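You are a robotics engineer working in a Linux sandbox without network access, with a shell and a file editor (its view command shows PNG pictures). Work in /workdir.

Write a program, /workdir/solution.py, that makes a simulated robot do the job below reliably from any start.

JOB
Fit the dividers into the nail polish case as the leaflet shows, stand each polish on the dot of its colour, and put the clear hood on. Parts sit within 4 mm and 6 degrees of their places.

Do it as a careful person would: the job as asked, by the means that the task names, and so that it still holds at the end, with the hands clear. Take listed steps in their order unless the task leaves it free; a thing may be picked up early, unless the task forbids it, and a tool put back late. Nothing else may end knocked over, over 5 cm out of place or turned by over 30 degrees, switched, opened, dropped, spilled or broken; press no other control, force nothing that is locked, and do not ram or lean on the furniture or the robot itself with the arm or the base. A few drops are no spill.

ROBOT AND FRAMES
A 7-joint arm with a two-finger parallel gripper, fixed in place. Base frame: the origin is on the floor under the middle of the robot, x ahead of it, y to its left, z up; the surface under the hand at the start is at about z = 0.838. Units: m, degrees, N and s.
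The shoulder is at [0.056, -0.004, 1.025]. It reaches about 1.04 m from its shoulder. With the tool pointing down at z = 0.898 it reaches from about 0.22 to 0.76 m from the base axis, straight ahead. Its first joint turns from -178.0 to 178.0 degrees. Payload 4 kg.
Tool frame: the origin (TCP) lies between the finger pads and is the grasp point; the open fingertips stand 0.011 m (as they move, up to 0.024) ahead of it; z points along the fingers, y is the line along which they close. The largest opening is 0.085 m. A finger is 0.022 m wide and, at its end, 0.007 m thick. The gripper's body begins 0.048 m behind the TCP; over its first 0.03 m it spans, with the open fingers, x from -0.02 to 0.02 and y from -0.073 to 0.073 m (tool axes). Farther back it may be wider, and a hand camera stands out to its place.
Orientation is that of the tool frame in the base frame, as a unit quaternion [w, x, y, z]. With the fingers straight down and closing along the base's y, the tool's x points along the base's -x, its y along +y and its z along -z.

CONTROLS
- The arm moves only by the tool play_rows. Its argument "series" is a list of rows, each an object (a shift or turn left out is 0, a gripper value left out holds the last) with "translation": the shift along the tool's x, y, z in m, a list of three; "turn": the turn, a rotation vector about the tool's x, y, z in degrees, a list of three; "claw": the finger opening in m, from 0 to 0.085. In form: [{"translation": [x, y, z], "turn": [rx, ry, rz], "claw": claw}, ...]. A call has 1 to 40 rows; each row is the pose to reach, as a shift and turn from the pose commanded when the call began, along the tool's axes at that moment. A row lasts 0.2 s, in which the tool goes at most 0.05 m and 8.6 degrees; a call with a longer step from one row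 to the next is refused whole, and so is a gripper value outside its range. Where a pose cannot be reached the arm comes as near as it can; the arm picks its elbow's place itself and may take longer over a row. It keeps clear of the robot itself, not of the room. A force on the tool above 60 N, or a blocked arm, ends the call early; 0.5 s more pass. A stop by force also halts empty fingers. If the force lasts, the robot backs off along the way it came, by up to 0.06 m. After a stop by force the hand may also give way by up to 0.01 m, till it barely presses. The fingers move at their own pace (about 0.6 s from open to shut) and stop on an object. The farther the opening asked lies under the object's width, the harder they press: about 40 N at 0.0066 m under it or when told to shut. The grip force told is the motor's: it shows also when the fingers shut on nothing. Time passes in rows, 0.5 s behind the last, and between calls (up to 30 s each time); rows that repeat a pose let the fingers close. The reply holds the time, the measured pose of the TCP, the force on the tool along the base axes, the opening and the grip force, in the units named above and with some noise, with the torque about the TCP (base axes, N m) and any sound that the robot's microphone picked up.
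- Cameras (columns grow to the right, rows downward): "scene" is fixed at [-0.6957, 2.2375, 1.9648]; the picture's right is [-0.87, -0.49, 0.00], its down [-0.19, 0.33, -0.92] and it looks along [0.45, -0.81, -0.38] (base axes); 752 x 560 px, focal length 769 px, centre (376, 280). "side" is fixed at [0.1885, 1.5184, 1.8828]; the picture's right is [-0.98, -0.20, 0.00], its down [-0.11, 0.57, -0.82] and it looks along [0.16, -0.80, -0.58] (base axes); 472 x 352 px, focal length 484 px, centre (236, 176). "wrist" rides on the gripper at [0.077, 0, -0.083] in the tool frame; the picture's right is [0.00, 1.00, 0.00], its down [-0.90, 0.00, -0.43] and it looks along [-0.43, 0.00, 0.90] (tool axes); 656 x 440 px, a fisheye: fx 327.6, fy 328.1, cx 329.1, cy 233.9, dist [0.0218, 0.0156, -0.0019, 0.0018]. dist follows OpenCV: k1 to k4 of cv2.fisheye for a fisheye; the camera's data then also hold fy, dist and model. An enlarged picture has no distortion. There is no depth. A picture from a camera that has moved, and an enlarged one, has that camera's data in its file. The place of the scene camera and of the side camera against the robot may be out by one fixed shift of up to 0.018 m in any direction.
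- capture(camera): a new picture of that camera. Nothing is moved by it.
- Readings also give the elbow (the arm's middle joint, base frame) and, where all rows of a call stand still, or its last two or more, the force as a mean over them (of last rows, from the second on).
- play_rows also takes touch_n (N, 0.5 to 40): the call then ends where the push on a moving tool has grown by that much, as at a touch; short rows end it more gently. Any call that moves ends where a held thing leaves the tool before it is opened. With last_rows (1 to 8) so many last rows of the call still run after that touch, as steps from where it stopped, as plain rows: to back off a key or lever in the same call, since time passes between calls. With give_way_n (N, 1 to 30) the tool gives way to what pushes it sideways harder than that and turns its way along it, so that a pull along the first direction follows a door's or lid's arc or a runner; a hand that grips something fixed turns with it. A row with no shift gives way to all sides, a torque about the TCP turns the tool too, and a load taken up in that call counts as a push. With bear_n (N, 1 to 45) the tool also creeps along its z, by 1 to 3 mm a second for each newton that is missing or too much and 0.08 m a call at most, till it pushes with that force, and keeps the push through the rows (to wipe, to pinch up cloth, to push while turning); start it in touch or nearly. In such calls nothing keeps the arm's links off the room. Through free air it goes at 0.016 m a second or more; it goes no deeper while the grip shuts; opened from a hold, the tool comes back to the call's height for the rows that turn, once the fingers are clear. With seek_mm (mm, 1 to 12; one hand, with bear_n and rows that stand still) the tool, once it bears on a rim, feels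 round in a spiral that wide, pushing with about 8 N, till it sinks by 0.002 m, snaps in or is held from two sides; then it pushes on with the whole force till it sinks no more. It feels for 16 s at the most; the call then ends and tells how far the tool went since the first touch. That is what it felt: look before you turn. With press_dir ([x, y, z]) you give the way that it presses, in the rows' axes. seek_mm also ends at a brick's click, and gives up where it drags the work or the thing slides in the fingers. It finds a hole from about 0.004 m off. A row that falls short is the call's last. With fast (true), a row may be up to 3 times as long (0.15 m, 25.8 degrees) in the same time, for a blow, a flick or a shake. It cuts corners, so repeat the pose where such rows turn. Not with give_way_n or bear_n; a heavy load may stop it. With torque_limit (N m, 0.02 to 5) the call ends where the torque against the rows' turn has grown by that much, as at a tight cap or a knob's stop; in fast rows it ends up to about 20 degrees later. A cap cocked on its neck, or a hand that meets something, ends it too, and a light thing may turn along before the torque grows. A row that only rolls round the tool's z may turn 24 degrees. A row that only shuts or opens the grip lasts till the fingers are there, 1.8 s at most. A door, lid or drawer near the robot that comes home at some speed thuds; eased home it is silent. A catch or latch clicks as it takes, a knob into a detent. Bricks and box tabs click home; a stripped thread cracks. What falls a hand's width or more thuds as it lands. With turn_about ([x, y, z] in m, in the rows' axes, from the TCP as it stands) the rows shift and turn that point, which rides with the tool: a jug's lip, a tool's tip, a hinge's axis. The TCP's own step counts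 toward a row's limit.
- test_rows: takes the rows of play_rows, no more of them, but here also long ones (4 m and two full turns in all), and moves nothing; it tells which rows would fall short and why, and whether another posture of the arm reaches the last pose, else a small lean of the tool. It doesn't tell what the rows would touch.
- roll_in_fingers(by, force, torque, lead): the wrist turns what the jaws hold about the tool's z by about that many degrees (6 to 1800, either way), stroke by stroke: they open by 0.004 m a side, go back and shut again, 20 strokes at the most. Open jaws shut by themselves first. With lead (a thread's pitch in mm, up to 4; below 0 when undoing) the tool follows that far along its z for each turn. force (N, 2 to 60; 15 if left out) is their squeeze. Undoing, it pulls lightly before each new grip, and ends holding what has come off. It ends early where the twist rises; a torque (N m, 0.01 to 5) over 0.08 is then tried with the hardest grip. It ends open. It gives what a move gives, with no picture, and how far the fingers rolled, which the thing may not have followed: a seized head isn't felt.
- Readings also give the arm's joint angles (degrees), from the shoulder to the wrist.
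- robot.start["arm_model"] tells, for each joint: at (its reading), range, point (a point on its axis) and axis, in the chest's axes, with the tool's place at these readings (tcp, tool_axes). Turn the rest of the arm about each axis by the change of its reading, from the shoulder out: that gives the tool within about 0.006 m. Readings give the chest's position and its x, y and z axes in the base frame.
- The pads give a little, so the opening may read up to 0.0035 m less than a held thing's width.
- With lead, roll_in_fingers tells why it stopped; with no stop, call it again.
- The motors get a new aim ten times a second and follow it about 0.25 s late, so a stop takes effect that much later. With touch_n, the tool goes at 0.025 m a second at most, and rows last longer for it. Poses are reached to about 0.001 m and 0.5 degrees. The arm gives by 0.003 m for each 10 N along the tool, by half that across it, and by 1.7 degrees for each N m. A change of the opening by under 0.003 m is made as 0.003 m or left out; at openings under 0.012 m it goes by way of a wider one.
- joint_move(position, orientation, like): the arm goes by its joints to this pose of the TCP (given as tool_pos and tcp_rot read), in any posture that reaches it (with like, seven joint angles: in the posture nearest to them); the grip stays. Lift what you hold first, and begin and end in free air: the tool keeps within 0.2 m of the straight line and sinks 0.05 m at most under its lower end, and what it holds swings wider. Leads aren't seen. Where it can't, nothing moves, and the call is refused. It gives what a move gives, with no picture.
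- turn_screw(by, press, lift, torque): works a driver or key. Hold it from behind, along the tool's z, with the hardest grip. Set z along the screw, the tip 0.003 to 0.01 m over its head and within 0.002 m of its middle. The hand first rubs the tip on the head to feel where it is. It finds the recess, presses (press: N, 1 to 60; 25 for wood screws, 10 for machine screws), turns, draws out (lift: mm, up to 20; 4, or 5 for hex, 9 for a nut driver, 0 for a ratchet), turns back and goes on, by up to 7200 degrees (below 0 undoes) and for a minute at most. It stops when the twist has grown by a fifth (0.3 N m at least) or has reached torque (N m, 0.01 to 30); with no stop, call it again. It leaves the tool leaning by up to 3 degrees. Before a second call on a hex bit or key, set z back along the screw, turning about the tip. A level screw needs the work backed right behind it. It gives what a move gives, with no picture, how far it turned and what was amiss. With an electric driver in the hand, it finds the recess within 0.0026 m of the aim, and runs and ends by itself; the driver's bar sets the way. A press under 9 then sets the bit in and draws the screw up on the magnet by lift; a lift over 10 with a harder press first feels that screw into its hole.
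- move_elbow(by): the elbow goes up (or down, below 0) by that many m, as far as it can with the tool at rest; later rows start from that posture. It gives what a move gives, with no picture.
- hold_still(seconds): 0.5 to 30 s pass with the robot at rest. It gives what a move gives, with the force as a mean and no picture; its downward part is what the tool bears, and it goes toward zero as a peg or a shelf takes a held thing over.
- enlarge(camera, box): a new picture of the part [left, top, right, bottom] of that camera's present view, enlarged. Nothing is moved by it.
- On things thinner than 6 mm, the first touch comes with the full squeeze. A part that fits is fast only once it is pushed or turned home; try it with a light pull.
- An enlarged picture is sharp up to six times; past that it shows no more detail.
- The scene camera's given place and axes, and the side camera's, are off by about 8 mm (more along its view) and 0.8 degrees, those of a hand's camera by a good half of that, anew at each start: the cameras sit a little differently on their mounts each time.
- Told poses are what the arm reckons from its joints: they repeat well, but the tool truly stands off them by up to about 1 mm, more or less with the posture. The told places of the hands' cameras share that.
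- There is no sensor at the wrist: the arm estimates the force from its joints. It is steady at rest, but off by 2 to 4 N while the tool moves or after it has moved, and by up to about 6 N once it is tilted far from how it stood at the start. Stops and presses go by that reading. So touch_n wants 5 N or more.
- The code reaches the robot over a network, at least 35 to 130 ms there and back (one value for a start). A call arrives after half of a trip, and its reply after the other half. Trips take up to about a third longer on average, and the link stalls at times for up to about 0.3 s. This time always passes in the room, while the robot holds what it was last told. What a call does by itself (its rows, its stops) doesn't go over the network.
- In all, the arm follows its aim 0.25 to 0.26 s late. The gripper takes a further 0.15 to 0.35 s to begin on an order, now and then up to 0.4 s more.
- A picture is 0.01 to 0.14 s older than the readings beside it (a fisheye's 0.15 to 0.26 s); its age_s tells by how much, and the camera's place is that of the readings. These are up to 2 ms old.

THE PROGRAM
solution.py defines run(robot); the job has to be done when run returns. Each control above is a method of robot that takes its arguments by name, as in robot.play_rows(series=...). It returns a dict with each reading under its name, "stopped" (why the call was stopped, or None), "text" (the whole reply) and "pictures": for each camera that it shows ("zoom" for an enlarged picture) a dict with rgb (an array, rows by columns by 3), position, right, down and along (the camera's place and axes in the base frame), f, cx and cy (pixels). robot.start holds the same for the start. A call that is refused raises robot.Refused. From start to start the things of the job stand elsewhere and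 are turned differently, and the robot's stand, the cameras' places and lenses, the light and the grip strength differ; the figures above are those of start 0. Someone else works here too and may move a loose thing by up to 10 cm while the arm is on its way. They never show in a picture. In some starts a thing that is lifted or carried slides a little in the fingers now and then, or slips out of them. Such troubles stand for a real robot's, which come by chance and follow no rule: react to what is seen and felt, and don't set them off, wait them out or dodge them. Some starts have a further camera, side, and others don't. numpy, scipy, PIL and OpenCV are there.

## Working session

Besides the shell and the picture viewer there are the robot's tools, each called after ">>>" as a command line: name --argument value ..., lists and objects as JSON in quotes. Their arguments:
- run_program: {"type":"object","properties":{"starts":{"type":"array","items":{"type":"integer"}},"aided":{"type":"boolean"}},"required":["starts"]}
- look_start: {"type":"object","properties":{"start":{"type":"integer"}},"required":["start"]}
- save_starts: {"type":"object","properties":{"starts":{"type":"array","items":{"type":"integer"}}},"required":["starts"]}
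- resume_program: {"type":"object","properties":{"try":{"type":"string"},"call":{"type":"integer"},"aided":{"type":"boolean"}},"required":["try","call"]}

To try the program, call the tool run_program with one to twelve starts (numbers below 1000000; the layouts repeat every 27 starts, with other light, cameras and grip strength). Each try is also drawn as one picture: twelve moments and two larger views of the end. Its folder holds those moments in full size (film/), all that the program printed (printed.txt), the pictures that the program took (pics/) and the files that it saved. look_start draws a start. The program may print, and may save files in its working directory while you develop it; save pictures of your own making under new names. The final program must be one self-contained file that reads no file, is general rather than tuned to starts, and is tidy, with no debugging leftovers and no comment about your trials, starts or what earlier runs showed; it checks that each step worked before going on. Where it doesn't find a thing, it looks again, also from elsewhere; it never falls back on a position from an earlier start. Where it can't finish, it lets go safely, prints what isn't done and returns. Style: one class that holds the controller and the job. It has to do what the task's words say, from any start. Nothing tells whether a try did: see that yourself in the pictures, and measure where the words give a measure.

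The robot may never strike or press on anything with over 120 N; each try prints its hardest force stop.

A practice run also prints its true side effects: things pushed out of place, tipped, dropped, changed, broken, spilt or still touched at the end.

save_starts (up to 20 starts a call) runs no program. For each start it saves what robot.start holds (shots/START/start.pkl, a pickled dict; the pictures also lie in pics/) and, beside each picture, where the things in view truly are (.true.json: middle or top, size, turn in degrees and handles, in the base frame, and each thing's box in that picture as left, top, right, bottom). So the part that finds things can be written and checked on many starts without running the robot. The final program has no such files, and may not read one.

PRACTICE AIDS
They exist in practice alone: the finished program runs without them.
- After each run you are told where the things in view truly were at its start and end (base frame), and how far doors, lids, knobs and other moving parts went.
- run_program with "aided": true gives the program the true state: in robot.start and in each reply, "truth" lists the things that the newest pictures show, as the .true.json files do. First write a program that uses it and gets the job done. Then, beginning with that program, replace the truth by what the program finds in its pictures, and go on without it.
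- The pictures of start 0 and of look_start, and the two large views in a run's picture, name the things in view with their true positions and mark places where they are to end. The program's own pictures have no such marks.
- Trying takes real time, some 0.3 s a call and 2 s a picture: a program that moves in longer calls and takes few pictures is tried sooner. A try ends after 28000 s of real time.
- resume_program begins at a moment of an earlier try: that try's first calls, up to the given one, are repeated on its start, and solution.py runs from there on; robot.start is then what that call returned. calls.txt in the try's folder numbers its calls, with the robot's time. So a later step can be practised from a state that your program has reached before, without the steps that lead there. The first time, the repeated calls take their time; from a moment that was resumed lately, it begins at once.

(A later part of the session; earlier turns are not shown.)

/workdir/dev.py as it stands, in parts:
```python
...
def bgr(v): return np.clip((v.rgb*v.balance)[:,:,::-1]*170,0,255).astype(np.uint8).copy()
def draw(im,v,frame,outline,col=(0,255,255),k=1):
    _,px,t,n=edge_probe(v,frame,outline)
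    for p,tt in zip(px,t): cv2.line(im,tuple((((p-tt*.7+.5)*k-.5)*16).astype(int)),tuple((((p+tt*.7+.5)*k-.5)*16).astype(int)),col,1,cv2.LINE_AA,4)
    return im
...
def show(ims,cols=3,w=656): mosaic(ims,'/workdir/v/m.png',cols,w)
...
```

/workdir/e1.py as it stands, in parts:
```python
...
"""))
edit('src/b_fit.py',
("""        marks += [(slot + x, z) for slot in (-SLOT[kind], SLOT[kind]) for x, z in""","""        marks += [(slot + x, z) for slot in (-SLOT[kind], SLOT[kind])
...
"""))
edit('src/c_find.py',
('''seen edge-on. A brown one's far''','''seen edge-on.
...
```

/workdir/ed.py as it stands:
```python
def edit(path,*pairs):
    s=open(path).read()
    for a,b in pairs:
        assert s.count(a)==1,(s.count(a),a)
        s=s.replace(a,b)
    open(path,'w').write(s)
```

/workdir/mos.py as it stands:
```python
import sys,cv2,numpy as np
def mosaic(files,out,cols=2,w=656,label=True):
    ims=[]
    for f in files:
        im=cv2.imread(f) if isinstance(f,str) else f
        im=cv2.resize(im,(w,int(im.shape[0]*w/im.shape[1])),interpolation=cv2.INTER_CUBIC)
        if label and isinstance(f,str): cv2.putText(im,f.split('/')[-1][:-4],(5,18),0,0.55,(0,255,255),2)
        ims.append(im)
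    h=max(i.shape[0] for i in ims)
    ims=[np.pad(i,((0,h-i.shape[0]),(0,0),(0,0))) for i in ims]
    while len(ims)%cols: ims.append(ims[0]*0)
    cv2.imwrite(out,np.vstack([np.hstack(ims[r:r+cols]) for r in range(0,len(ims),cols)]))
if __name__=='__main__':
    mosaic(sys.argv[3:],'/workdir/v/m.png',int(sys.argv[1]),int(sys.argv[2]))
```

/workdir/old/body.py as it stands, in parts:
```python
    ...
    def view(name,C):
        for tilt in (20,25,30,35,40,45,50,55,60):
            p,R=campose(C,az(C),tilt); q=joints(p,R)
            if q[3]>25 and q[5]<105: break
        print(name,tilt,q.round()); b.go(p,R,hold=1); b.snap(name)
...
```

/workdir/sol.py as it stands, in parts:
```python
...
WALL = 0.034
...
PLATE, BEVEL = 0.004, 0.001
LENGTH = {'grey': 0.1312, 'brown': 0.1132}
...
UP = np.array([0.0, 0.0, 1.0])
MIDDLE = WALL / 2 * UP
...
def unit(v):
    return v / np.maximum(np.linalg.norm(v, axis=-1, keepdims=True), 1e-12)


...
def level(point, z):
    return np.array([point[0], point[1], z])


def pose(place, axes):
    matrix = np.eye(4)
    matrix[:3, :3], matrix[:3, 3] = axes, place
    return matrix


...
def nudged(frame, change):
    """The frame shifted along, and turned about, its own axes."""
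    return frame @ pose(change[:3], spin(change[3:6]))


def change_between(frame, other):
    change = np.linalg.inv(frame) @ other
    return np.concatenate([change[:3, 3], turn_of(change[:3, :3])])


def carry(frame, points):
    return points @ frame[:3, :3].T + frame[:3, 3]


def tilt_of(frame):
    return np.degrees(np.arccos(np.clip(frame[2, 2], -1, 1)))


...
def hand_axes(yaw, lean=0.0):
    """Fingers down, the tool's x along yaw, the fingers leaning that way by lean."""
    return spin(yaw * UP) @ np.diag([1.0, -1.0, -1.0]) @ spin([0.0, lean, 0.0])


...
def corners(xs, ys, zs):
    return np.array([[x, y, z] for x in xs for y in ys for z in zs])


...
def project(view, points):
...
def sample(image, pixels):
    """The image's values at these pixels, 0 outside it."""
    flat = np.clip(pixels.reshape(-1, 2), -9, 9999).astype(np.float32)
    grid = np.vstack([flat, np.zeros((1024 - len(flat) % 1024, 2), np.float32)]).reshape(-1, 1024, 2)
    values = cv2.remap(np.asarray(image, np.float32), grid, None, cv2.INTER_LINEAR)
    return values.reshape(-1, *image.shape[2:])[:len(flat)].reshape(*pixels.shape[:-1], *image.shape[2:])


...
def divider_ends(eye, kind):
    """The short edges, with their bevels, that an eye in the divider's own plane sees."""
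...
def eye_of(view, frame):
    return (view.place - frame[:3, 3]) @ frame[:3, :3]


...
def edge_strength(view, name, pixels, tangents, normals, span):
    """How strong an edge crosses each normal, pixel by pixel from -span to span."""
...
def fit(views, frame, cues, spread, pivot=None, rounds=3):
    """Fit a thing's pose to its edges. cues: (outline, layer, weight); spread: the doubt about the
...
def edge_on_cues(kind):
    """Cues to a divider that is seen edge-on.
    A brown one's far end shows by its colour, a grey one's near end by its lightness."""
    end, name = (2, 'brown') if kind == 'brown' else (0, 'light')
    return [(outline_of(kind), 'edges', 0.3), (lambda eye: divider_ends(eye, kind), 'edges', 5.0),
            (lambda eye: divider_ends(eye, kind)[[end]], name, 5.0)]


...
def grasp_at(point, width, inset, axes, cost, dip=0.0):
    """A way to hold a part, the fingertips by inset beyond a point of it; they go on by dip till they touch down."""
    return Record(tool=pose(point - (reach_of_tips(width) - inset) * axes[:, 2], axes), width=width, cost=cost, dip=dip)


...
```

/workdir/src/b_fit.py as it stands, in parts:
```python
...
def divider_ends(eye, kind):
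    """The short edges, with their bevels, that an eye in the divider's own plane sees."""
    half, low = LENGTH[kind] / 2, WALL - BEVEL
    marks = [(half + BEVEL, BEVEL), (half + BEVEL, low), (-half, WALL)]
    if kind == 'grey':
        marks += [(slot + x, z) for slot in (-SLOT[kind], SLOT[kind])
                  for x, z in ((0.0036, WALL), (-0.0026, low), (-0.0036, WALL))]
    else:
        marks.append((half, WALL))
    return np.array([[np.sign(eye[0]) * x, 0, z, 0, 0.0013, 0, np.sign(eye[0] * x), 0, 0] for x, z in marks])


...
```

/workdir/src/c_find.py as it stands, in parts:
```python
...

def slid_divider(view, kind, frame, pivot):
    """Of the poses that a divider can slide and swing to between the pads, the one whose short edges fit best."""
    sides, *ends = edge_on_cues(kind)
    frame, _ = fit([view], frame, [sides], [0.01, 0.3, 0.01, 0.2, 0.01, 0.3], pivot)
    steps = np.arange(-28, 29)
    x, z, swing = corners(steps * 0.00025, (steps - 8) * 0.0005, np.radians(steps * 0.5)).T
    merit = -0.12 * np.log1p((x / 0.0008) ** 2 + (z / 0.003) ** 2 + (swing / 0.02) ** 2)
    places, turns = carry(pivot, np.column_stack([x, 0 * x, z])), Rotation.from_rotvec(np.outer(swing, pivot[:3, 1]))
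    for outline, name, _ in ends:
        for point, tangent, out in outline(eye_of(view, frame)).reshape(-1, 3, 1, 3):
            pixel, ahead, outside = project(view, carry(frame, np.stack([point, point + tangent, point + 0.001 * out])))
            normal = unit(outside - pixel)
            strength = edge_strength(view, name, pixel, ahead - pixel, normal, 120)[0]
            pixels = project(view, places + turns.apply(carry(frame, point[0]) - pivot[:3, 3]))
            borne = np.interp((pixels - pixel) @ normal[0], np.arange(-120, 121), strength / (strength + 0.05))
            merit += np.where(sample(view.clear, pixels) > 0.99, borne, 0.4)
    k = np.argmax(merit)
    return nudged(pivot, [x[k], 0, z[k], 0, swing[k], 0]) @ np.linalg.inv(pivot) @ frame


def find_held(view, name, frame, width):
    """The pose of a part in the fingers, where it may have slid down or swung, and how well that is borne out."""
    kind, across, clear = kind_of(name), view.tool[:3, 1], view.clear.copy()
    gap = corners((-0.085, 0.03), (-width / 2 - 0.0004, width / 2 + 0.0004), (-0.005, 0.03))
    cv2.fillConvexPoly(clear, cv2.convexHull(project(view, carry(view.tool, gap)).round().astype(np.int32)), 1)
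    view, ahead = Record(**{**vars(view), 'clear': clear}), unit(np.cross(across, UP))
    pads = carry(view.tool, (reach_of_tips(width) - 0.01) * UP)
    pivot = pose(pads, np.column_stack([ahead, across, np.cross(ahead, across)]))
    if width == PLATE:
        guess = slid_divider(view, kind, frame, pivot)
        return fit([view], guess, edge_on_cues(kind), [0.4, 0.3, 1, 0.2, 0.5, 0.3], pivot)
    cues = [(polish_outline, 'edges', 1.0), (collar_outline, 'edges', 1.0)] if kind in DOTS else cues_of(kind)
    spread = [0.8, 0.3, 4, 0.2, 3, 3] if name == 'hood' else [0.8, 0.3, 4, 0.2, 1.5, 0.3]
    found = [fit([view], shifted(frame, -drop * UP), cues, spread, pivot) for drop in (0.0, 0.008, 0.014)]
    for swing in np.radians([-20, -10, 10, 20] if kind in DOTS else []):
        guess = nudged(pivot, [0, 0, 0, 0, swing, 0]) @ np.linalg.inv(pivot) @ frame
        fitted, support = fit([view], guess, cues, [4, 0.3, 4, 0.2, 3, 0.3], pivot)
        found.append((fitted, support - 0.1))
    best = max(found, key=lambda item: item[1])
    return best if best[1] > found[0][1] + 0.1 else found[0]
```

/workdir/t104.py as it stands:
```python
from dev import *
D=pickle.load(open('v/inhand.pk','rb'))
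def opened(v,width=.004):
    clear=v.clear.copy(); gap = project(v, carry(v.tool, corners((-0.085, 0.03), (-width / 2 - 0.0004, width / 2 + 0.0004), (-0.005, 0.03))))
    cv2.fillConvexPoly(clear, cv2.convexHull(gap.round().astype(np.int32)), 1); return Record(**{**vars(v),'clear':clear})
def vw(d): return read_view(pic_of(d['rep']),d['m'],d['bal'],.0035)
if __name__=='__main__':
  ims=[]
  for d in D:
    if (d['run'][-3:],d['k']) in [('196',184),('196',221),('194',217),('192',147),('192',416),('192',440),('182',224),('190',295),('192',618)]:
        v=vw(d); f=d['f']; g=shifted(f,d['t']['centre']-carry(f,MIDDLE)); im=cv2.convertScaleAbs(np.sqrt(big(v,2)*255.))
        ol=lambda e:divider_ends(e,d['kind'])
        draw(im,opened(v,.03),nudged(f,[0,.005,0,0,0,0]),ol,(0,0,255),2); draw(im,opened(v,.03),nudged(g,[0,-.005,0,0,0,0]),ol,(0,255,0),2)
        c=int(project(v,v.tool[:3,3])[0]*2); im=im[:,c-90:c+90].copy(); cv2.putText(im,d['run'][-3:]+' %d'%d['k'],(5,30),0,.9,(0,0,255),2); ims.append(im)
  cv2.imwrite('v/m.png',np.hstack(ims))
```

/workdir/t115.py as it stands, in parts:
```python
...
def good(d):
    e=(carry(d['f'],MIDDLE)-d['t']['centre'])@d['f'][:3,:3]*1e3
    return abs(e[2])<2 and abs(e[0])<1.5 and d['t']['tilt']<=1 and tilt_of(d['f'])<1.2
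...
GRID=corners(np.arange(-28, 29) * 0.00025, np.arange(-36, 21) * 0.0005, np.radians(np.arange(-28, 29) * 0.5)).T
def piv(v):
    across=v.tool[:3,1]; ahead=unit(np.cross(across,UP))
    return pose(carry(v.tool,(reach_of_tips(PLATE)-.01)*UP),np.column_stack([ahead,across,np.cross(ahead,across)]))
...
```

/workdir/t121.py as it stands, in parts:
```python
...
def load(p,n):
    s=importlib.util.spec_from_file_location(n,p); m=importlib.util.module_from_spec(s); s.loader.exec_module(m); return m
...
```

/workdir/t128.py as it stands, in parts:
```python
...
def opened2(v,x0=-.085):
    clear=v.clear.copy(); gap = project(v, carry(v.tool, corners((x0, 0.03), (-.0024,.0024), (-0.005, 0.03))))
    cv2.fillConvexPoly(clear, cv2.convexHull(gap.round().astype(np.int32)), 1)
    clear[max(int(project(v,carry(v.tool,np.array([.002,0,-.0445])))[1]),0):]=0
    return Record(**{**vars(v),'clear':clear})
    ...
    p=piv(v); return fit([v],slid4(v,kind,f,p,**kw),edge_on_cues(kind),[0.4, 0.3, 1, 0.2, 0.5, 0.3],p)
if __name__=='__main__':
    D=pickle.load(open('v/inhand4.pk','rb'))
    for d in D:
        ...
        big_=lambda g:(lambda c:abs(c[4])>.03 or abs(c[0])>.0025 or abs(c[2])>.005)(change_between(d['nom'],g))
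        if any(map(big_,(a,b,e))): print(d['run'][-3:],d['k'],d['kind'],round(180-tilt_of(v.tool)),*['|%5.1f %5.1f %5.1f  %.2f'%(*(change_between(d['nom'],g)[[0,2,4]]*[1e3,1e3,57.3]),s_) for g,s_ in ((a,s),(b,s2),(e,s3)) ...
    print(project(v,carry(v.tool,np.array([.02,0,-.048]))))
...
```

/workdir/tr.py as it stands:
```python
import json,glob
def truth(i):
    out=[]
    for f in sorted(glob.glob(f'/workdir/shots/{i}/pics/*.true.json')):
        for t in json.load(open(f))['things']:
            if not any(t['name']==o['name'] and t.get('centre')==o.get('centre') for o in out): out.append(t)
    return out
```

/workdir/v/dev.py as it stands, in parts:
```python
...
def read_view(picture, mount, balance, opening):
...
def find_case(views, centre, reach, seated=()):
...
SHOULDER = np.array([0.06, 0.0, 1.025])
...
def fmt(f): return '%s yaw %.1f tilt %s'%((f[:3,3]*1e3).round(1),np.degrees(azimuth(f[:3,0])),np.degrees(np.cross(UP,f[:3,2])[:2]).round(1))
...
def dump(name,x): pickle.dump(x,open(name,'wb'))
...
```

View /workdir/v/m.png

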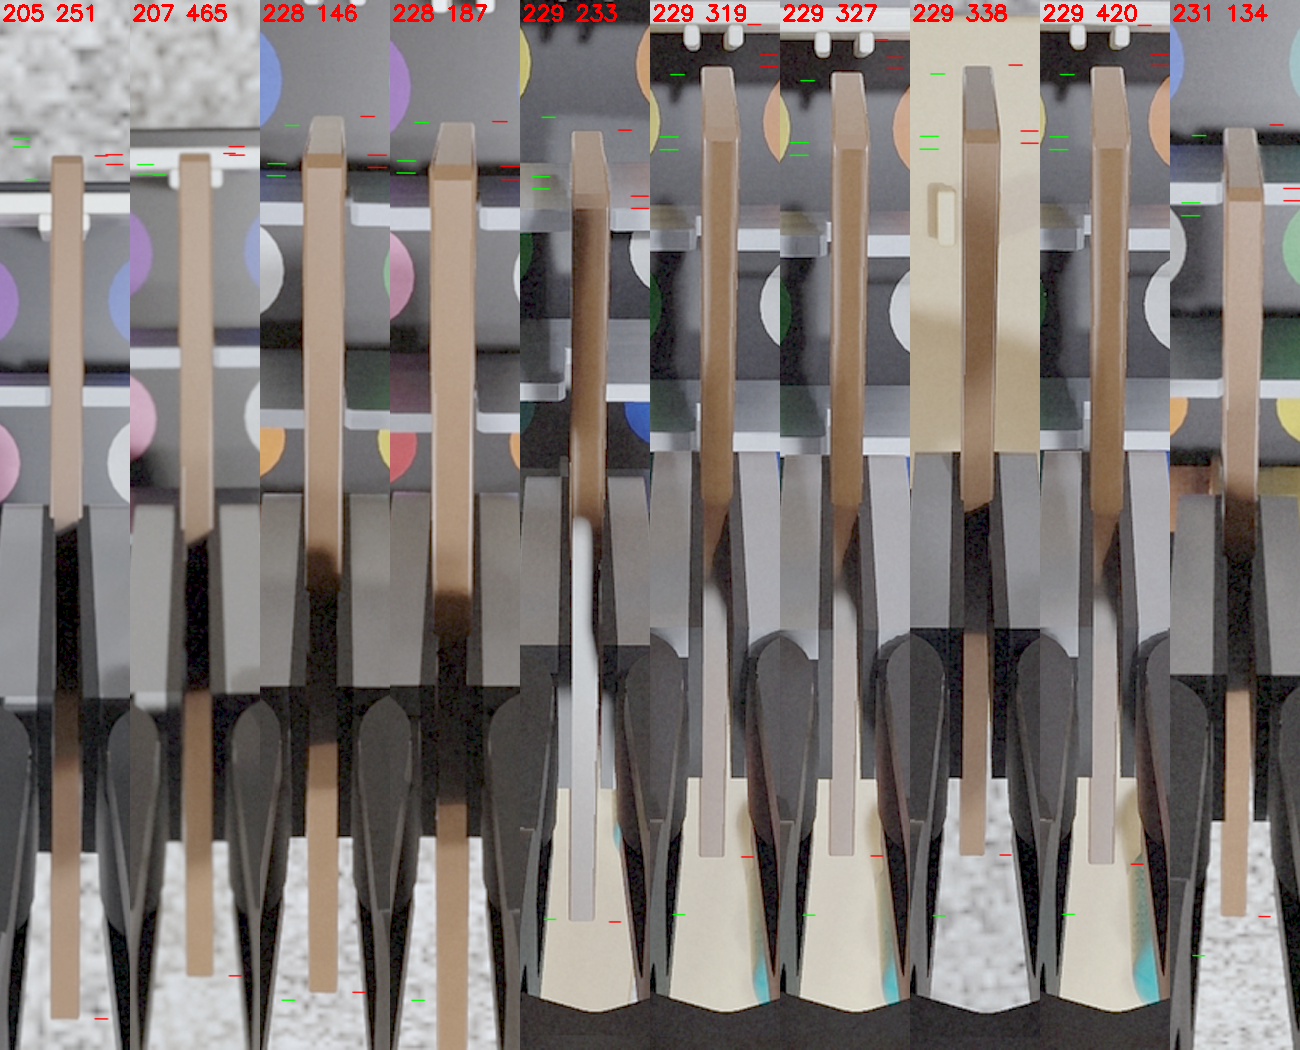

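```bash
cd /workdir && export OMP_NUM_THREADS=1 && cat > t131.py <<'E'
from t128 import *
def slid5(view, kind, frame, pivot, pen=.12, sat=.05, side=2., neutral=.4, wide=3.2, near=5, lanes3=1, tan=0, dup=.4, mf=1, inner=.7):
    sides, *ends = edge_on_cues(kind)
    frame, _ = fit([view], frame, [sides], [0.01, 0.3, 0.01, 0.2, 0.01, 0.3], pivot)
    x, z, swing = GRID
    merit = -pen * PRIOR
    places = carry(pivot, np.column_stack([x, 0 * x, z])); c,s=np.cos(swing)[:,None],np.sin(swing)[:,None]; ax=pivot[:3,1]
    for outline, name, _ in ends:
        if tan and name=='brown': name='tan'
        first=None
        for point, tangent, out in outline(eye_of(view, frame)).reshape(-1, 3, 1, 3):
            pixel, ahead, outside = project(view, carry(frame, np.stack([point, point + tangent, point + 0.001 * out])))
            normal = unit(outside - pixel)
            lanes=pixel+np.array([[0],[-inner],[inner],[-wide],[wide]])*(ahead-pixel)
            S = edge_strength(view, name, lanes, np.tile(.35*(ahead - pixel),(5,1)), np.tile(normal,(5,1)), 120)
            own=ndimage.maximum_filter1d(S[:3],mf).min(0) if lanes3 else edge_strength(view,name,pixel,ahead-pixel,normal,120)[0]
            beside=ndimage.maximum_filter1d(S[3:],3).min(0)
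            arm=carry(frame, point[0]) - pivot[:3, 3]
            pixels = project(view, places + c*arm+s*np.cross(ax,arm)+(1-c)*ax*(ax@arm))
            borne = np.interp((pixels - pixel) @ normal[0], np.arange(-120, 121), own / (own + sat + side*beside))
            if first is None: first=pixels
            elif near: borne=np.where(abs(pixels-first)[:,1]<near,dup,borne)
            merit = merit+ np.where(sample(view.clear, pixels) > 0.99, borne, neutral)
    k = np.argmax(merit)
    return nudged(pivot, [x[k], 0, z[k], 0, swing[k], 0]) @ np.linalg.inv(pivot) @ frame
PRIOR=np.log1p((GRID[0] / .0008) ** 2 + (GRID[1] / 0.003) ** 2 + (GRID[2] / 0.02) ** 2)
def go5(v,kind,f,**kw):
    p=piv(v); return fit([v],slid5(v,kind,f,p,**kw),edge_on_cues(kind),[0.4, 0.3, 1, 0.2, 0.5, 0.3],p)
D4=pickle.load(open('v/inhand4.pk','rb'))
if __name__=='__main__':
    for d in D4:
        v=opened2(vw(d)); R=[go5(v,d['kind'],d['nom'],**kw) for kw in ({},dict(tan=1),dict(side=1,tan=1,sat=.04))]
        big_=lambda g:(lambda c:abs(c[4])>.03 or abs(c[0])>.0025 or abs(c[2])>.005)(change_between(d['nom'],g))
        if any(big_(g) for g,_ in R): print(d['run'][-3:],d['k'],d['kind'],round(180-tilt_of(v.tool)),*['|%5.1f %5.1f %5.1f  %.2f'%(*(change_between(d['nom'],g)[[0,2,4]]*[1e3,1e3,57.3]),s_) for g,s_ in R])
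E
time python3 t131.py
```

```text
202 133 brown 0 | -0.2  -5.6  -0.2  0.81 | -0.4  -7.3  -0.5  0.71 | -0.4  -7.3  -0.5  0.71
205 136 brown 0 | -0.1  -5.3  -0.4  0.88 | -0.1  -5.3  -0.4  0.88 | -0.1  -5.3  -0.4  0.88
205 144 brown 1 | -0.0  -5.2  -0.5  0.87 | -0.0  -5.2  -0.5  0.87 | -0.0  -5.2  -0.5  0.87
205 251 brown 20 |  3.6  -5.1  -8.9  0.88 |  3.6  -5.1  -8.9  0.88 |  3.6  -5.1  -8.9  0.88
205 258 brown 20 |  3.6  -5.0  -9.0  0.88 |  3.6  -5.0  -9.0  0.88 |  3.6  -5.0  -9.0  0.88
206 108 grey 10 |  4.3   3.9  -2.5  0.82 |  4.3   3.9  -2.5  0.82 |  2.8   2.5  -1.4  0.88
207 193 grey 5 |  0.9  -2.1  -4.1  0.83 |  0.9  -2.1  -4.1  0.83 |  0.9  -2.1  -4.1  0.83
207 197 grey 7 |  0.5  -2.4  -3.9  0.86 |  0.5  -2.4  -3.9  0.86 |  0.5  -2.4  -3.9  0.86
207 204 grey 7 |  0.7  -2.2  -4.0  0.84 |  0.7  -2.2  -4.0  0.84 |  0.7  -2.2  -4.0  0.84
207 212 grey 7 |  0.4  -2.5  -3.9  0.80 |  0.4  -2.5  -3.9  0.80 |  0.4  -2.5  -3.9  0.80
207 219 grey 7 |  0.6  -2.4  -4.0  0.83 |  0.6  -2.4  -4.0  0.83 |  0.6  -2.4  -4.0  0.83
207 227 grey 7 |  0.8  -2.2  -4.0  0.83 |  0.8  -2.2  -4.0  0.83 |  0.8  -2.2  -4.0  0.83
207 234 grey 7 |  0.9  -2.1  -4.1  0.85 |  0.9  -2.1  -4.1  0.85 |  0.9  -2.1  -4.2  0.84
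207 242 grey 7 |  0.9  -2.1  -4.1  0.85 |  0.9  -2.1  -4.1  0.85 |  0.9  -2.1  -4.1  0.85
207 249 grey 7 |  0.9  -2.1  -4.0  0.85 |  0.9  -2.1  -4.0  0.85 |  0.9  -2.1  -4.0  0.85
207 256 grey 7 |  0.9  -2.1  -4.0  0.85 |  0.9  -2.1  -4.0  0.85 |  0.9  -2.1  -4.0  0.85
207 265 grey 7 |  0.6  -2.6  -4.1  0.80 |  0.6  -2.6  -4.1  0.80 |  0.4  -2.6  -3.7  0.75
207 465 brown 15 |  2.3 -11.5  -1.0  0.89 |  2.3 -11.5  -1.0  0.89 |  2.3 -11.5  -1.0  0.89
208 86 grey 0 |  0.2 -18.0  -0.1  0.88 |  0.2 -18.0  -0.1  0.88 |  0.2 -18.0  -0.2  0.87
208 90 grey 0 |  0.2 -17.7   0.5  0.75 |  0.2 -17.7   0.5  0.75 |  0.2 -17.7   0.5  0.75
209 150 brown 0 | -0.5  -5.8  -0.0  0.86 | -0.5  -5.8  -0.0  0.86 | -0.5  -5.8  -0.0  0.86
228 187 brown 5 |  1.1   7.4  -0.5  0.87 |  1.1   7.4  -0.5  0.87 |  1.1   7.4  -0.5  0.87
228 191 brown 4 |  1.0   7.6  -0.3  0.87 |  1.0   7.6  -0.3  0.87 |  0.3   6.5   0.4  0.84
229 302 brown 0 |  0.1  -5.6  -0.5  0.77 | -0.3  -7.5  -0.5  0.67 | -0.3  -7.5  -0.5  0.67
229 305 brown 10 |  0.2  -5.6  -0.6  0.80 | -0.1  -7.5  -1.0  0.70 | -0.1  -7.5  -1.0  0.70
229 312 brown 10 |  0.4  -5.5  -1.5  0.77 |  0.2  -7.5  -2.0  0.68 |  0.2  -7.5  -2.0  0.68
229 319 brown 11 | -0.1  -8.6  -1.4  0.80 | -0.8 -11.9  -1.6  0.70 | -0.8 -11.9  -1.6  0.70
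229 327 brown 11 | -0.2  -8.9  -1.6  0.77 | -0.4 -10.9  -2.0  0.67 | -0.4 -10.9  -2.0  0.67
229 334 brown 11 | -0.2  -8.9  -1.6  0.76 |  0.2  -9.9  -4.1  0.60 |  0.2  -9.9  -4.1  0.60
229 338 brown 14 | -0.0  -8.8  -1.9  0.89 | -0.0  -8.8  -1.9  0.89 | -0.0  -8.8  -1.9  0.89
229 402 brown 0 |  1.0   7.4  11.0  0.70 | -3.2 -16.1  11.0  0.60 | -1.5 -11.0   1.4  0.61
229 406 brown 10 | -0.3  -6.9  -0.5  0.80 | -0.6  -9.0  -1.0  0.70 | -0.6  -9.0  -1.0  0.70
229 413 brown 11 |  0.3  -6.5  -2.0  0.75 |  0.1  -8.5  -2.4  0.66 |  0.1  -8.5  -2.4  0.66
229 420 brown 10 |  0.5  -6.2  -2.4  0.73 | -0.1  -8.9  -2.5  0.63 | -0.1  -8.9  -2.5  0.63
229 487 brown 0 | -0.5  -0.1  -0.5  0.80 | -0.2  -0.6  -2.6  0.61 | -0.2  -0.6  -2.6  0.61
231 134 brown 0 | -0.3  -6.4   0.0  0.79 | -0.3  -6.4   0.0  0.79 | -0.3  -6.4   0.0  0.79
real	0m36.719s
user	0m33.265s
sys	0m1.:00s
```

```bash
cd /workdir && export OMP_NUM_THREADS=1 && cat > t132.py <<'E'
import t131
from t131 import *
x,z,sw=GRID
PR={'a':PRIOR,'b':np.log1p((x/.0008)**2+(sw/.02)**2)+.6*np.log1p((z/np.where(z>0,.002,.004))**2),'c':PRIOR+(sw/.14)**2}
VAR={'old':None,'a':('a',{}),'b':('b',{}),'c':('c',{}),'c3':('c',dict(neutral=.3,dup=.3)),'c1':('c',dict(side=1)),'cm':('c',dict(mf=3)),'b3':('b',dict(neutral=.3))}
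P=[(0,0,0),(0,4,0),(0,3,3.5),(0,8,-3)]
if not os.path.exists('v/lab4.pk'):
    L={}
    for d in D4:
        v=opened2(vw(d)); nom=d['nom']
        if d['run'][-3:]=='229' and d['k']==402: nom=nudged(nom,[0,0,-.0068,0,0,0])
        L[d['run'],d['k']]=go5(v,d['kind'],nom,side=1 if d['k']==108 else 2)[0]
    pickle.dump(L,open('v/lab4.pk','wb'))
L=pickle.load(open('v/lab4.pk','rb'))
for name in sys.argv[1:]:
    rg=np.random.default_rng(0); t0=time.time()
    if VAR[name]: t131.PRIOR=PR[VAR[name][0]]; G=lambda v,k,f:go5(opened2(v),k,f,**VAR[name][1])
    else: t131.PRIOR=PR['a']; G=lambda v,k,f:go5(opened(v),k,f,side=0,near=0,lanes3=0)
    for kind in LENGTH:
        S=np.zeros(len(P),int); N=0; hard=[]; bad=[]
        for d in D1+D2+D4:
            if d['kind']!=kind or (d['run'][-3:]=='207' and 204<d['k']<300): continue
            v=vw(d); f=d['f']
            if d['t'] is None: f=L[d['run'],d['k']]
            elif d['run'][-3:]=='217' and d['k'] in (72,75): f=nudged(v.tool@np.linalg.inv(grasp_at((WALL-.008)*UP,PLATE,.014,hand_axes(0,0),0).tool),[-.0002,.0002,-.001,0,0,0])
            elif not good(d):
                g,s=G(v,d['kind'],f); e=(carry(g,MIDDLE)-d['t']['centre'])@g[:3,:3]*1e3
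                hard.append(abs(e[0])<1.6 and abs(e[2])<2.6 and abs(tilt_of(g)-d['t']['tilt'])<2); continue
            N+=1
            for i,(x,z,a) in enumerate(P):
                pv=pose(.024*UP,np.eye(3)); prior=nudged(f@pv,[x/1e3,0,z/1e3,0,np.radians(a),0]+rg.standard_normal(6)*[.0005,0,.0005,0,.005,0])@np.linalg.inv(pv)
                g,s=G(v,d['kind'],prior); c=change_between(f,g)
                ok=abs(c[0])<.001 and abs(c[2])<.0025 and abs(c[4])<np.radians(1.5); S[i]+=ok
                if not ok and i<2: bad.append('%s:%d(%.1f %.1f %.1f)'%(d['run'][-3:],d['k'],c[0]*1e3,c[2]*1e3,c[4]*57.3))
        print(name,kind,N,S,sum(hard),len(hard),round(time.time()-t0),*bad[:8],flush=True)
E
python3 t132.py; (python3 t132.py old b > v/o1.txt &  python3 t132.py a c > v/o2.txt; wait); cat v/o1.txt v/o2.txt
```

```text
old grey 91 [87 86 85 85] 5 8 60 198:74(-2.1 -1.7 -0.3) 198:74(-2.1 -1.7 -0.0) 198:173(-1.1 -0.6 0.6) 201:86(2.0 2.1 -0.8) 201:86(2.0 2.1 -0.7) 201:107(2.7 2.7 -1.6) 201:107(2.7 1.8 -4.9) 202:109(5.7 4.6 -3.0)
old brown 169 [165 161 149 122] 25 32 136 207:465(1.0 1.3 -0.5) 207:465(1.1 1.3 -0.6) 229:233(2.5 9.1 10.1) 229:233(1.7 13.1 2.5) 229:302(1.3 13.6 12.4) 229:305(1.2 13.4 12.7) 229:312(1.4 13.5 13.4) 229:334(3.4 -0.5 5.8)
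b grey 91 [86 85 85 86] 5 8 64 198:74(-2.1 -1.6 -0.2) 198:74(-2.1 -1.7 -0.0) 198:173(-1.1 -0.6 0.6) 201:86(1.9 2.1 -0.6) 201:86(1.9 2.1 -0.4) 201:107(2.7 2.7 -1.6) 201:107(2.7 2.7 -1.5) 206:83(1.0 1.0 -0.6)
b brown 169 [169 168 149 138] 23 32 141 207:465(1.0 1.9 -2.1)
a grey 91 [86 85 85 85] 5 8 61 198:74(-2.1 -1.6 -0.2) 198:74(-2.1 -1.7 -0.0) 198:173(-1.1 -0.6 0.6) 201:86(1.9 2.1 -0.6) 201:86(1.9 2.1 -0.4) 201:107(2.7 2.7 -1.6) 201:107(2.7 2.7 -1.5) 206:83(1.0 1.0 -0.6)
a brown 169 [169 166 150 143] 25 32 139 192:560(-1.0 -1.3 0.9) 202:175(2.0 13.1 1.4) 207:465(1.0 1.9 -2.1)
c grey 91 [86 85 85 86] 5 8 65 198:74(-2.1 -1.6 -0.2) 198:74(-2.1 -1.7 -0.0) 198:173(-1.1 -0.6 0.6) 201:86(1.9 2.1 -0.6) 201:86(1.9 2.1 -0.4) 201:107(2.7 2.7 -1.6) 201:107(2.7 2.7 -1.5) 206:83(1.0 1.0 -0.6)
c brown 169 [169 166 149 146] 25 32 144 192:560(-1.0 -1.3 0.9) 202:175(2.0 13.1 1.4) 207:465(1.0 1.9 -2.1)
```

```bash
cd /workdir && export OMP_NUM_THREADS=1 && cat > t133.py <<'E'
import t131
from t131 import *
t131.PRIOR=PRIOR+(GRID[2]/.14)**2
ims=[]
for d in D1+D2:
    key='%s:%d'%(d['run'][-3:],d['k'])
    if good(d) and key not in('198:74','198:173','201:86','201:107'): continue
    v=vw(d); f=d['f']; g,s=go5(opened2(v),d['kind'],f)
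    e0=(carry(f,MIDDLE)-d['t']['centre'])@g[:3,:3]*1e3; e=(carry(g,MIDDLE)-d['t']['centre'])@g[:3,:3]*1e3
    if good(d) or not(abs(e[0])<1.6 and abs(e[2])<2.6 and abs(tilt_of(g)-d['t']['tilt'])<2):
        print(key,d['kind'],round(180-tilt_of(v.tool)),round(s,2),'old',e0.round(1),round(tilt_of(f),1),'new',e.round(1),round(tilt_of(g),1),'true',d['t']['tilt'])
        im=cv2.convertScaleAbs(np.sqrt(big(v,1.5)*255.)); ol=lambda e:divider_ends(e,d['kind'])
        draw(im,opened(v,.03),nudged(f,[0,.005,0,0,0,0]),ol,(0,255,0),1.5); draw(im,opened(v,.03),nudged(g,[0,-.005,0,0,0,0]),ol,(0,0,255),1.5)
        c=int(project(v,v.tool[:3,3])[0]*1.5); im=im[:,c-55:c+55].copy(); cv2.putText(im,key,(2,20),0,.7,(0,0,255),2); ims.append(im)
cv2.imwrite('v/m.png',np.hstack(ims))
E
python3 t133.py
```

```text
190:295 brown 0 0.82 old [-0.4  0.8 -1.1] 0.9 new [-0.4  1.  -1. ] 1.0 true 3
192:161 grey 1 0.6 old [-5.2 -0.2 -4.5] 2.3 new [-5.3 -0.4 -3.2] 11.3 true 12
192:416 brown 5 0.49 old [ 1.1 -0.2  6.3] 0.8 new [ 0.9 -0.2  6. ] 1.1 true 0
192:426 brown 3 0.49 old [ 1.2 -0.5 10.9] 0.9 new [ 1.7 -0.5 11.6] 0.4 true 2
192:718 brown 1 0.88 old [-1.7 -0.7 -0.5] 0.3 new [-1.6 -1.  -0.5] 0.3 true 0
196:221 brown 5 0.86 old [-0.4 -0.8 -9.4] 0.7 new [-1.6 -1.  -3.9] 1.3 true 0
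196:235 brown 6 0.86 old [-0.7 -0.5 -7. ] 0.2 new [-2.2 -0.6 -3.4] 0.4 true 1
196:242 brown 5 0.88 old [-1.1 -0.5 -6. ] 0.6 new [-1.1 -0.5 -2.6] 0.6 true 0
198:74 grey 0 0.78 old [1.4 0.4 0.5] 0.1 new [-0.7  0.1 -1.1] 0.4 true 0
198:173 grey 0 0.74 old [ 0.2 -0.3  0. ] 0.1 new [-0.7 -0.6 -0.5] 0.5 true 0
201:86 grey 10 0.69 old [ 0.2  0.3 -1. ] 0.4 new [1.9 0.4 1. ] 1.1 true 0
201:107 grey 10 0.68 old [ 0.5 -0.1 -0.6] 0.5 new [ 0.5  0.  -0.6] 0.5 true 0
220:91 grey 10 0.9 old [ 2.  -0.5  2.2] 1.8 new [ 2.  -0.6  2.2] 1.8 true 1
223:95 grey 5 0.87 old [ 0.2 -0.8  1.9] 2.1 new [ 0.2 -0.9  1.9] 2.1 true 0
```

View /workdir/v/m.png

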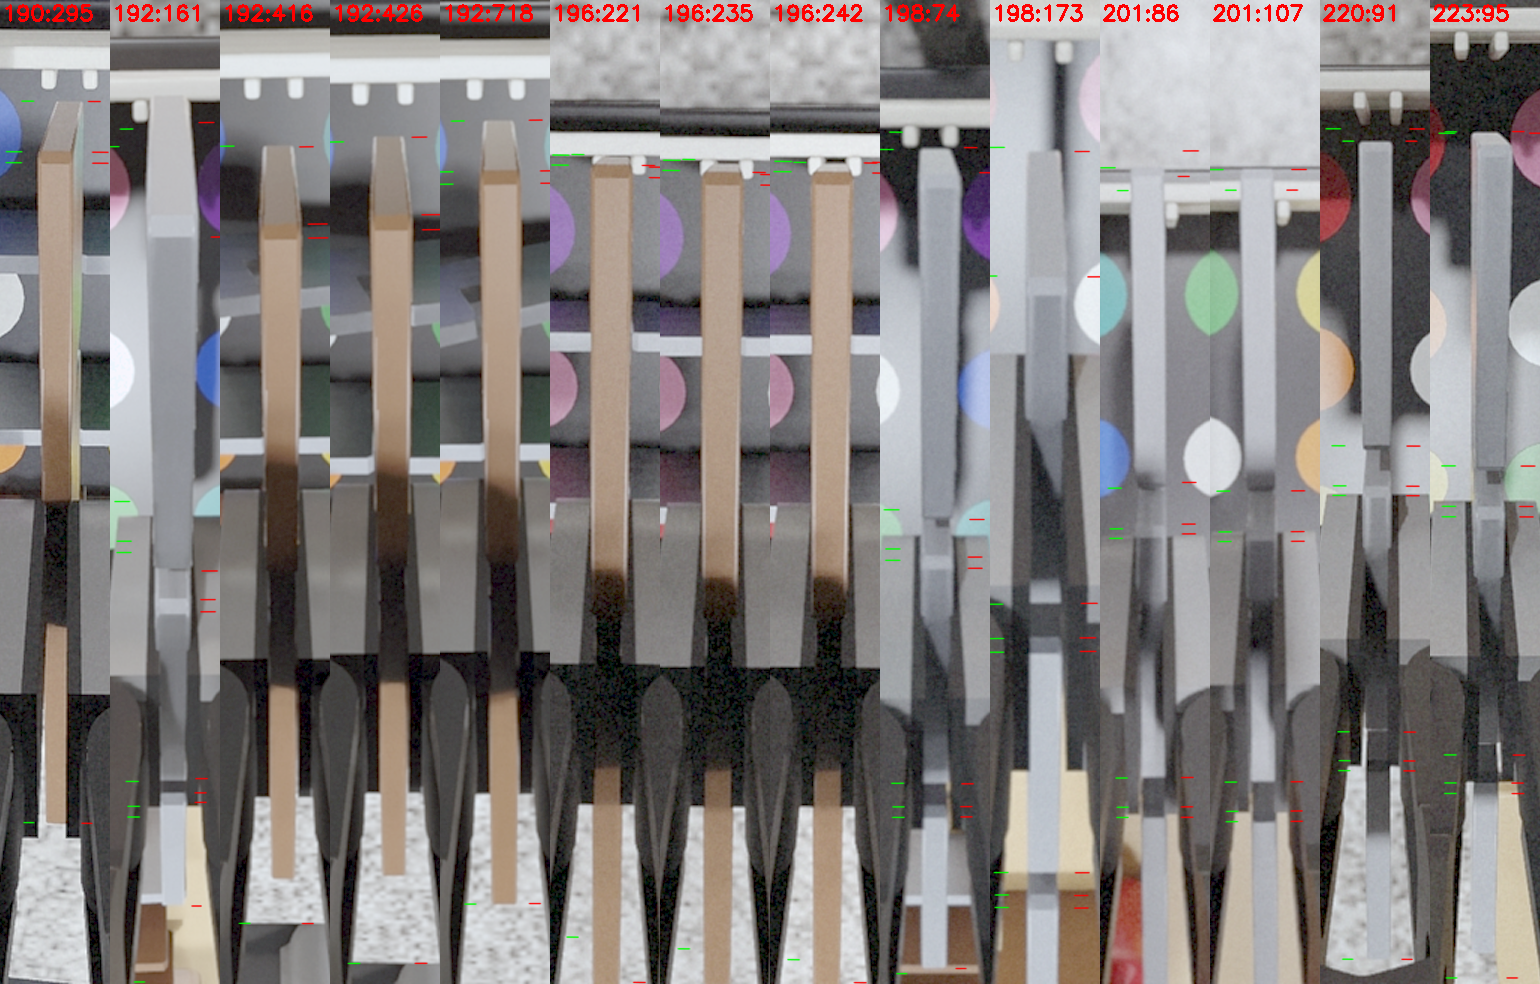

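```bash
cd /workdir && export OMP_NUM_THREADS=1 && cp -r src src_039 && python3 - <<'E'
from ed import edit
edit('src/b_fit.py',("""    marks = [(half + BEVEL, BEVEL), (half + BEVEL, low), (-half, WALL)]
""","""    marks = [(half + BEVEL, BEVEL if abs(eye[0]) > half + BEVEL else low), (half + BEVEL, low), (-half, WALL)]
"""))
s=open('src/c_find.py').read()
a=s.index('def slid_divider'); b=s.index('def find_held')
new='''def short_edges(view, name, pixel, tangent, normal):
    """From 0 to 1 along a normal, how surely an edge crosses it that is as long as the tangent and ends there."""
    lanes = pixel + np.reshape([0.0, -0.7, 0.7, -3.2, 3.2], (5, 1)) * tangent
    strength = edge_strength(view, name, lanes, np.tile(0.35 * tangent, (5, 1)), np.tile(normal, (5, 1)), 120)
    within, beside = strength[:3].min(0), ndimage.maximum_filter1d(strength[3:], 3).min(0)
    return within / (within + 2 * beside + 0.05)


def slid_divider(view, kind, frame, pivot):
    """Of the poses that a divider can slide and swing to between the pads, the one whose short edges fit best.
    An edge that is hidden, or falls together with the near end, counts neither for a pose nor against it."""
    sides, *ends = edge_on_cues(kind)
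    frame, _ = fit([view], frame, [sides], [0.01, 0.3, 0.01, 0.2, 0.01, 0.3], pivot)
    steps = np.arange(-28, 29)
    x, z, swing = corners(steps * 0.00025, (steps - 8) * 0.0005, np.radians(steps * 0.5)).T
    merit = -0.12 * np.log1p((x / 0.0008) ** 2 + (z / 0.003) ** 2 + (swing / 0.02) ** 2) - 6 * swing ** 2 - 10 * z.clip(0)
    places, turns = carry(pivot, np.column_stack([x, 0 * x, z])), Rotation.from_rotvec(np.outer(swing, pivot[:3, 1]))
    for outline, name, _ in ends:
        near_end = np.inf
        for k, (point, tangent, out) in enumerate(outline(eye_of(view, frame)).reshape(-1, 3, 3)):
            pixel, ahead, outside = project(view, carry(frame, np.stack([point, point + tangent, point + 0.001 * out])))
            normal = unit(outside - pixel)
            pixels = project(view, places + turns.apply(carry(frame, point) - pivot[:3, 3]))
            borne = np.interp((pixels - pixel) @ normal, np.arange(-120, 121),
                              short_edges(view, name, pixel, ahead - pixel, normal))
            distinct = (sample(view.clear, pixels) > 0.99) & (abs(pixels[:, 1] - near_end) > 5)
            merit += np.where(distinct, borne, 0.4)
            near_end = near_end if k else pixels[:, 1]
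    k = np.argmax(merit)
    return nudged(pivot, [x[k], 0, z[k], 0, swing[k], 0]) @ np.linalg.inv(pivot) @ frame


'''
open('src/c_find.py','w').write(s[:a]+new+s[b:])
edit('src/c_find.py',("""    view, ahead = Record(""","""    palm = project(view, carry(view.tool, np.array([0.002, 0.0, -0.0445])))
    clear[max(int(palm[1]), 0):] = 0
    view, ahead = Record("""))
edit('t132.py',("    if VAR[name]:","    if name=='src': G=lambda v,k,f:find_held(v,k,f,PLATE)\n    elif VAR[name]:"))
E
sed -i "s/g,s=go5(opened2(v),d\['kind'\],f)/g,s=find_held(v,d['kind'],f,PLATE)/; s/if good(d) and key not in('198:74','198:173','201:86','201:107'): continue/if d['kind']!='grey' or tilt_of(vw(d).tool)>176: continue/; s/if good(d) or not(.*/if 1:/" t133.py
(python3 t132.py src > v/o1.txt & python3 t133.py; wait); cat v/o1.txt
```

```text
196:76 grey 5 0.91 old [-0.5 -0.   0.8] 0.4 new [-1.3 -0.  -0.2] 0.5 true 0
199:229 grey 10 0.9 old [-1.1  0.4 -0.9] 1.1 new [-1.1  0.6 -1. ] 1.4 true 1
199:232 grey 9 0.88 old [-0.8  0.1 -0.6] 0.0 new [-0.8  0.3 -0.6] 0.1 true 0
201:86 grey 10 0.76 old [ 0.2  0.3 -1. ] 0.4 new [-0.9  0.4 -2.5] 2.1 true 0
201:107 grey 10 0.83 old [ 0.5 -0.1 -0.6] 0.5 new [ 0.5  0.  -0.6] 0.5 true 0
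217:75 grey 4 0.9 old [-0.1  0.2 -0.1] 4.2 new [-0.1  0.3 -0.1] 4.2 true 4
220:91 grey 10 0.89 old [ 1.9 -0.5  2.3] 1.8 new [ 0.3 -0.6  0.2] 0.3 true 1
223:74 grey 5 0.89 old [-0.2 -0.6  0. ] 0.4 new [-0.1 -0.7 -0. ] 0.4 true 0
223:95 grey 5 0.87 old [ 0.2 -0.8  1.9] 2.1 new [ 0.2 -0.9  1.9] 2.1 true 0
src grey 91 [89 88 81 88] 6 8 107 198:74(-2.1 -1.6 -0.2) 198:74(-2.1 -1.7 -0.0) 198:173(-1.1 -0.6 0.6) 201:86(-1.7 -1.4 1.9) 201:86(-1.3 -1.3 0.9)
src brown 169 [169 168 148 147] 25 32 247 192:560(-1.0 -1.3 0.9)
```

```bash
cd /workdir && export OMP_NUM_THREADS=1 && python3 - <<'E'
from ed import edit
edit('src/c_find.py',("""    merit = -0.12 * np.log1p((x / 0.0008) ** 2 + (z / 0.003) ** 2 + (swing / 0.02) ** 2) - 6 * swing ** 2 - 10 * z.clip(0)
""","""    merit = -0.12 * np.log1p((x / 0.0008) ** 2 + (z / 0.003) ** 2 + (swing / 0.02) ** 2)
    merit -= 6 * swing ** 2 + 10 * np.maximum(z, 0)
"""),("""    for outline, name, _ in ends:
        near_end = np.inf
        for k, (point, tangent, out) in enumerate(outline(eye_of(view, frame)).reshape(-1, 3, 3)):
""","""
    def pixels_of(spot):
        return project(view, places + turns.apply(carry(frame, spot) - pivot[:3, 3]))

    for outline, name, _ in ends:
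        near_end = np.inf
        for k, (point, tangent, out) in enumerate(outline(np.sign(eye_of(view, frame))).reshape(-1, 3, 3)):
"""),("""            normal = unit(outside - pixel)
            pixels = project(view, places + turns.apply(carry(frame, point) - pivot[:3, 3]))
""","""            normal, pixels = unit(outside - pixel), pixels_of(point)
            if point[2] == BEVEL:
                pixels = np.minimum(pixels, pixels_of(level(point, WALL - BEVEL)))
"""))
E
(python3 t132.py src > v/o1.txt & python3 t133.py; wait); cat v/o1.txt
```

```text
196:76 grey 5 0.91 old [-0.5 -0.   0.8] 0.4 new [-1.3 -0.  -0.2] 0.5 true 0
199:229 grey 10 0.9 old [-1.1  0.4 -0.9] 1.1 new [-1.1  0.6 -1. ] 1.4 true 1
199:232 grey 9 0.88 old [-0.8  0.1 -0.6] 0.0 new [-0.8  0.3 -0.6] 0.1 true 0
201:86 grey 10 0.74 old [ 0.2  0.3 -1. ] 0.4 new [-0.9  0.4 -2.4] 1.4 true 0
201:107 grey 10 0.83 old [ 0.5 -0.1 -0.6] 0.5 new [ 0.5  0.  -0.6] 0.5 true 0
217:75 grey 4 0.9 old [-0.1  0.2 -0.1] 4.2 new [-0.1  0.3 -0.1] 4.2 true 4
220:91 grey 10 0.89 old [ 1.9 -0.5  2.3] 1.8 new [ 0.3 -0.6  0.2] 0.3 true 1
223:74 grey 5 0.89 old [-0.2 -0.6  0. ] 0.4 new [-0.1 -0.7 -0. ] 0.4 true 0
223:95 grey 5 0.87 old [ 0.2 -0.8  1.9] 2.1 new [ 0.2 -0.9  1.9] 2.1 true 0
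src grey 91 [89 88 86 88] 6 8 110 198:74(-2.1 -1.6 -0.2) 198:74(-2.1 -1.7 -0.0) 198:173(-1.1 -0.6 0.6) 201:86(-1.7 -1.4 1.9) 201:86(-1.4 -1.3 1.3)
src brown 169 [168 168 155 145] 25 32 263 192:560(-1.0 -1.3 0.9) 205:258(-1.1 -1.7 1.8)
```

```bash
cd /workdir && export OMP_NUM_THREADS=1
cat runs/039_start226/printed.txt | head; sed -n 1,60p runs/039_start226/calls.txt | tr '\n' ';'; cat > t134.py <<'E'
from dev import *
run='039_start226'
P={int(os.path.basename(p).split('_')[0]):p for p in glob.glob(f'/workdir/runs/{run}/pics/*_[zw]*.json')}
def pic(n):
    d=json.load(open(P[n])); d['rgb']=cv2.imread(P[n][:-4]+'png')[:,:,::-1].copy(); return d
print([(n,P[n][-9:-5]) for n in sorted(P) if n<70])
Z=sorted(n for n in P if 'zoom' in P[n]); first=Z[0]; nxt=min(n for n in P if n>first and 'wrist' in P[n]); ov=pic(max(n for n in P if n<first))
bal=1/np.median(ov['rgb'][ov['rgb'].min(-1)>90],0); v=read_view(ov,np.zeros(6),bal,.085)
F=find_case([v],level(v.place,0)+.1*unit(level(v.place-SHOULDER,0)),.15); case=F[0][1]
print([(round(s,2),fmt(f)) for s,f in F],1/bal)
V=[read_view(pic(n),np.zeros(6),bal,.085) for n in Z if n<nxt]
ims=[draw(bgr(v),v,case,dots_outline)]
for w in V:
    s,g=find_case([w],case[:3,3],.05)[0]; print(round(s,2),fmt(g)); ims.append(draw(bgr(w),w,g,dots_outline))
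show(ims,5,320)
E
python3 t134.py
```

```text
Trouble: the views of the case disagree
The case is assembled.
1 4.8 s play_rows;2 5.8 s play_rows;3 10.7 s play_rows;4 13.5 s play_rows;5 17.2 s joint_move;6 17.2 s capture;7 20.9 s play_rows;8 21.0 s capture;9 23.1 s play_rows;10 23.2 s capture;11 25.5 s play_rows;12 25.6 s enlarge;13 28.6 s play_rows;14 28.6 s enlarge;15 32.3 s play_rows;16 32.4 s enlarge;17 34.0 s play_rows;18 34.1 s enlarge;19 37.5 s play_rows;20 37.5 s enlarge;21 39.6 s play_rows;22 39.6 s enlarge;23 43.1 s play_rows;24 43.1 s enlarge;25 44.8 s play_rows;26 44.9 s enlarge;27 46.5 s play_rows;28 49.8 s play_rows;29 54.6 s play_rows;30 55.8 s play_rows;31 59.2 s play_rows;32 61.5 s play_rows;33 61.6 s capture;34 65.2 s play_rows;35 68.1 s joint_move;36 68.2 s capture;37 70.4 s play_rows;38 70.5 s capture;39 72.9 s play_rows;40 73.0 s enlarge;41 76.2 s play_rows;42 76.2 s enlarge;43 79.9 s play_rows;44 79.9 s enlarge;45 81.6 s play_rows;46 81.6 s enlarge;47 85.1 s play_rows;48 85.1 s enlarge;49 87.2 s play_rows;50 87.2 s enlarge;51 90.7 s play_rows;52 90.7 s enlarge;53 92.3 s play_rows;54 92.4 s enlarge;55 94.0 s play_rows;56 100.7 s play_rows;57 100.8 s capture;58 103.2 s play_rows;59 103.3 s capture;60 105.7 s play_rows;[(0, 'rist'), (8, 'rist'), (11, 'rist'), (13, 'rist'), (15, 'zoom'), (18, 'zoom'), (20, 'zoom'), (23, 'zoom'), (25, 'zoom'), (28, 'zoom'), (30, 'zoom'), (33, 'zoom'), (43, 'rist'), (47, 'rist'), (49, 'rist'), (51, 'zoom'), (54, 'zoom'), (56, 'zoom'), (59, 'zoom'), (61, 'zoom'), (64, 'zoom'), (66, 'zoom'), (69, 'zoom')]
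[(1.16, '[457.54 391.48 850.  ] yaw -44.80 tilt [ 0. -0.]'), (0.26, '[516.06 447.73 850.  ] yaw 132.81 tilt [-0. -0.]')] [148. 144. 139.]
0.79 [459.66 392.88 850.  ] yaw -44.50 tilt [ 0. -0.]
0.86 [459.43 390.19 850.  ] yaw -44.56 tilt [ 0. -0.]
1.06 [459.36 391.05 850.  ] yaw -44.76 tilt [0. 0.]
0.88 [458.77 389.49 850.  ] yaw -44.90 tilt [-0.  0.]
0.65 [457.64 388.78 850.  ] yaw -44.87 tilt [0. 0.]
0.86 [457.08 388.58 850.  ] yaw -44.81 tilt [0. 0.]
0.9 [459.05 386.95 850.  ] yaw -44.90 tilt [-0.  0.]
0.95 [460.29 387.58 850.  ] yaw -44.92 tilt [-0.  0.]
```

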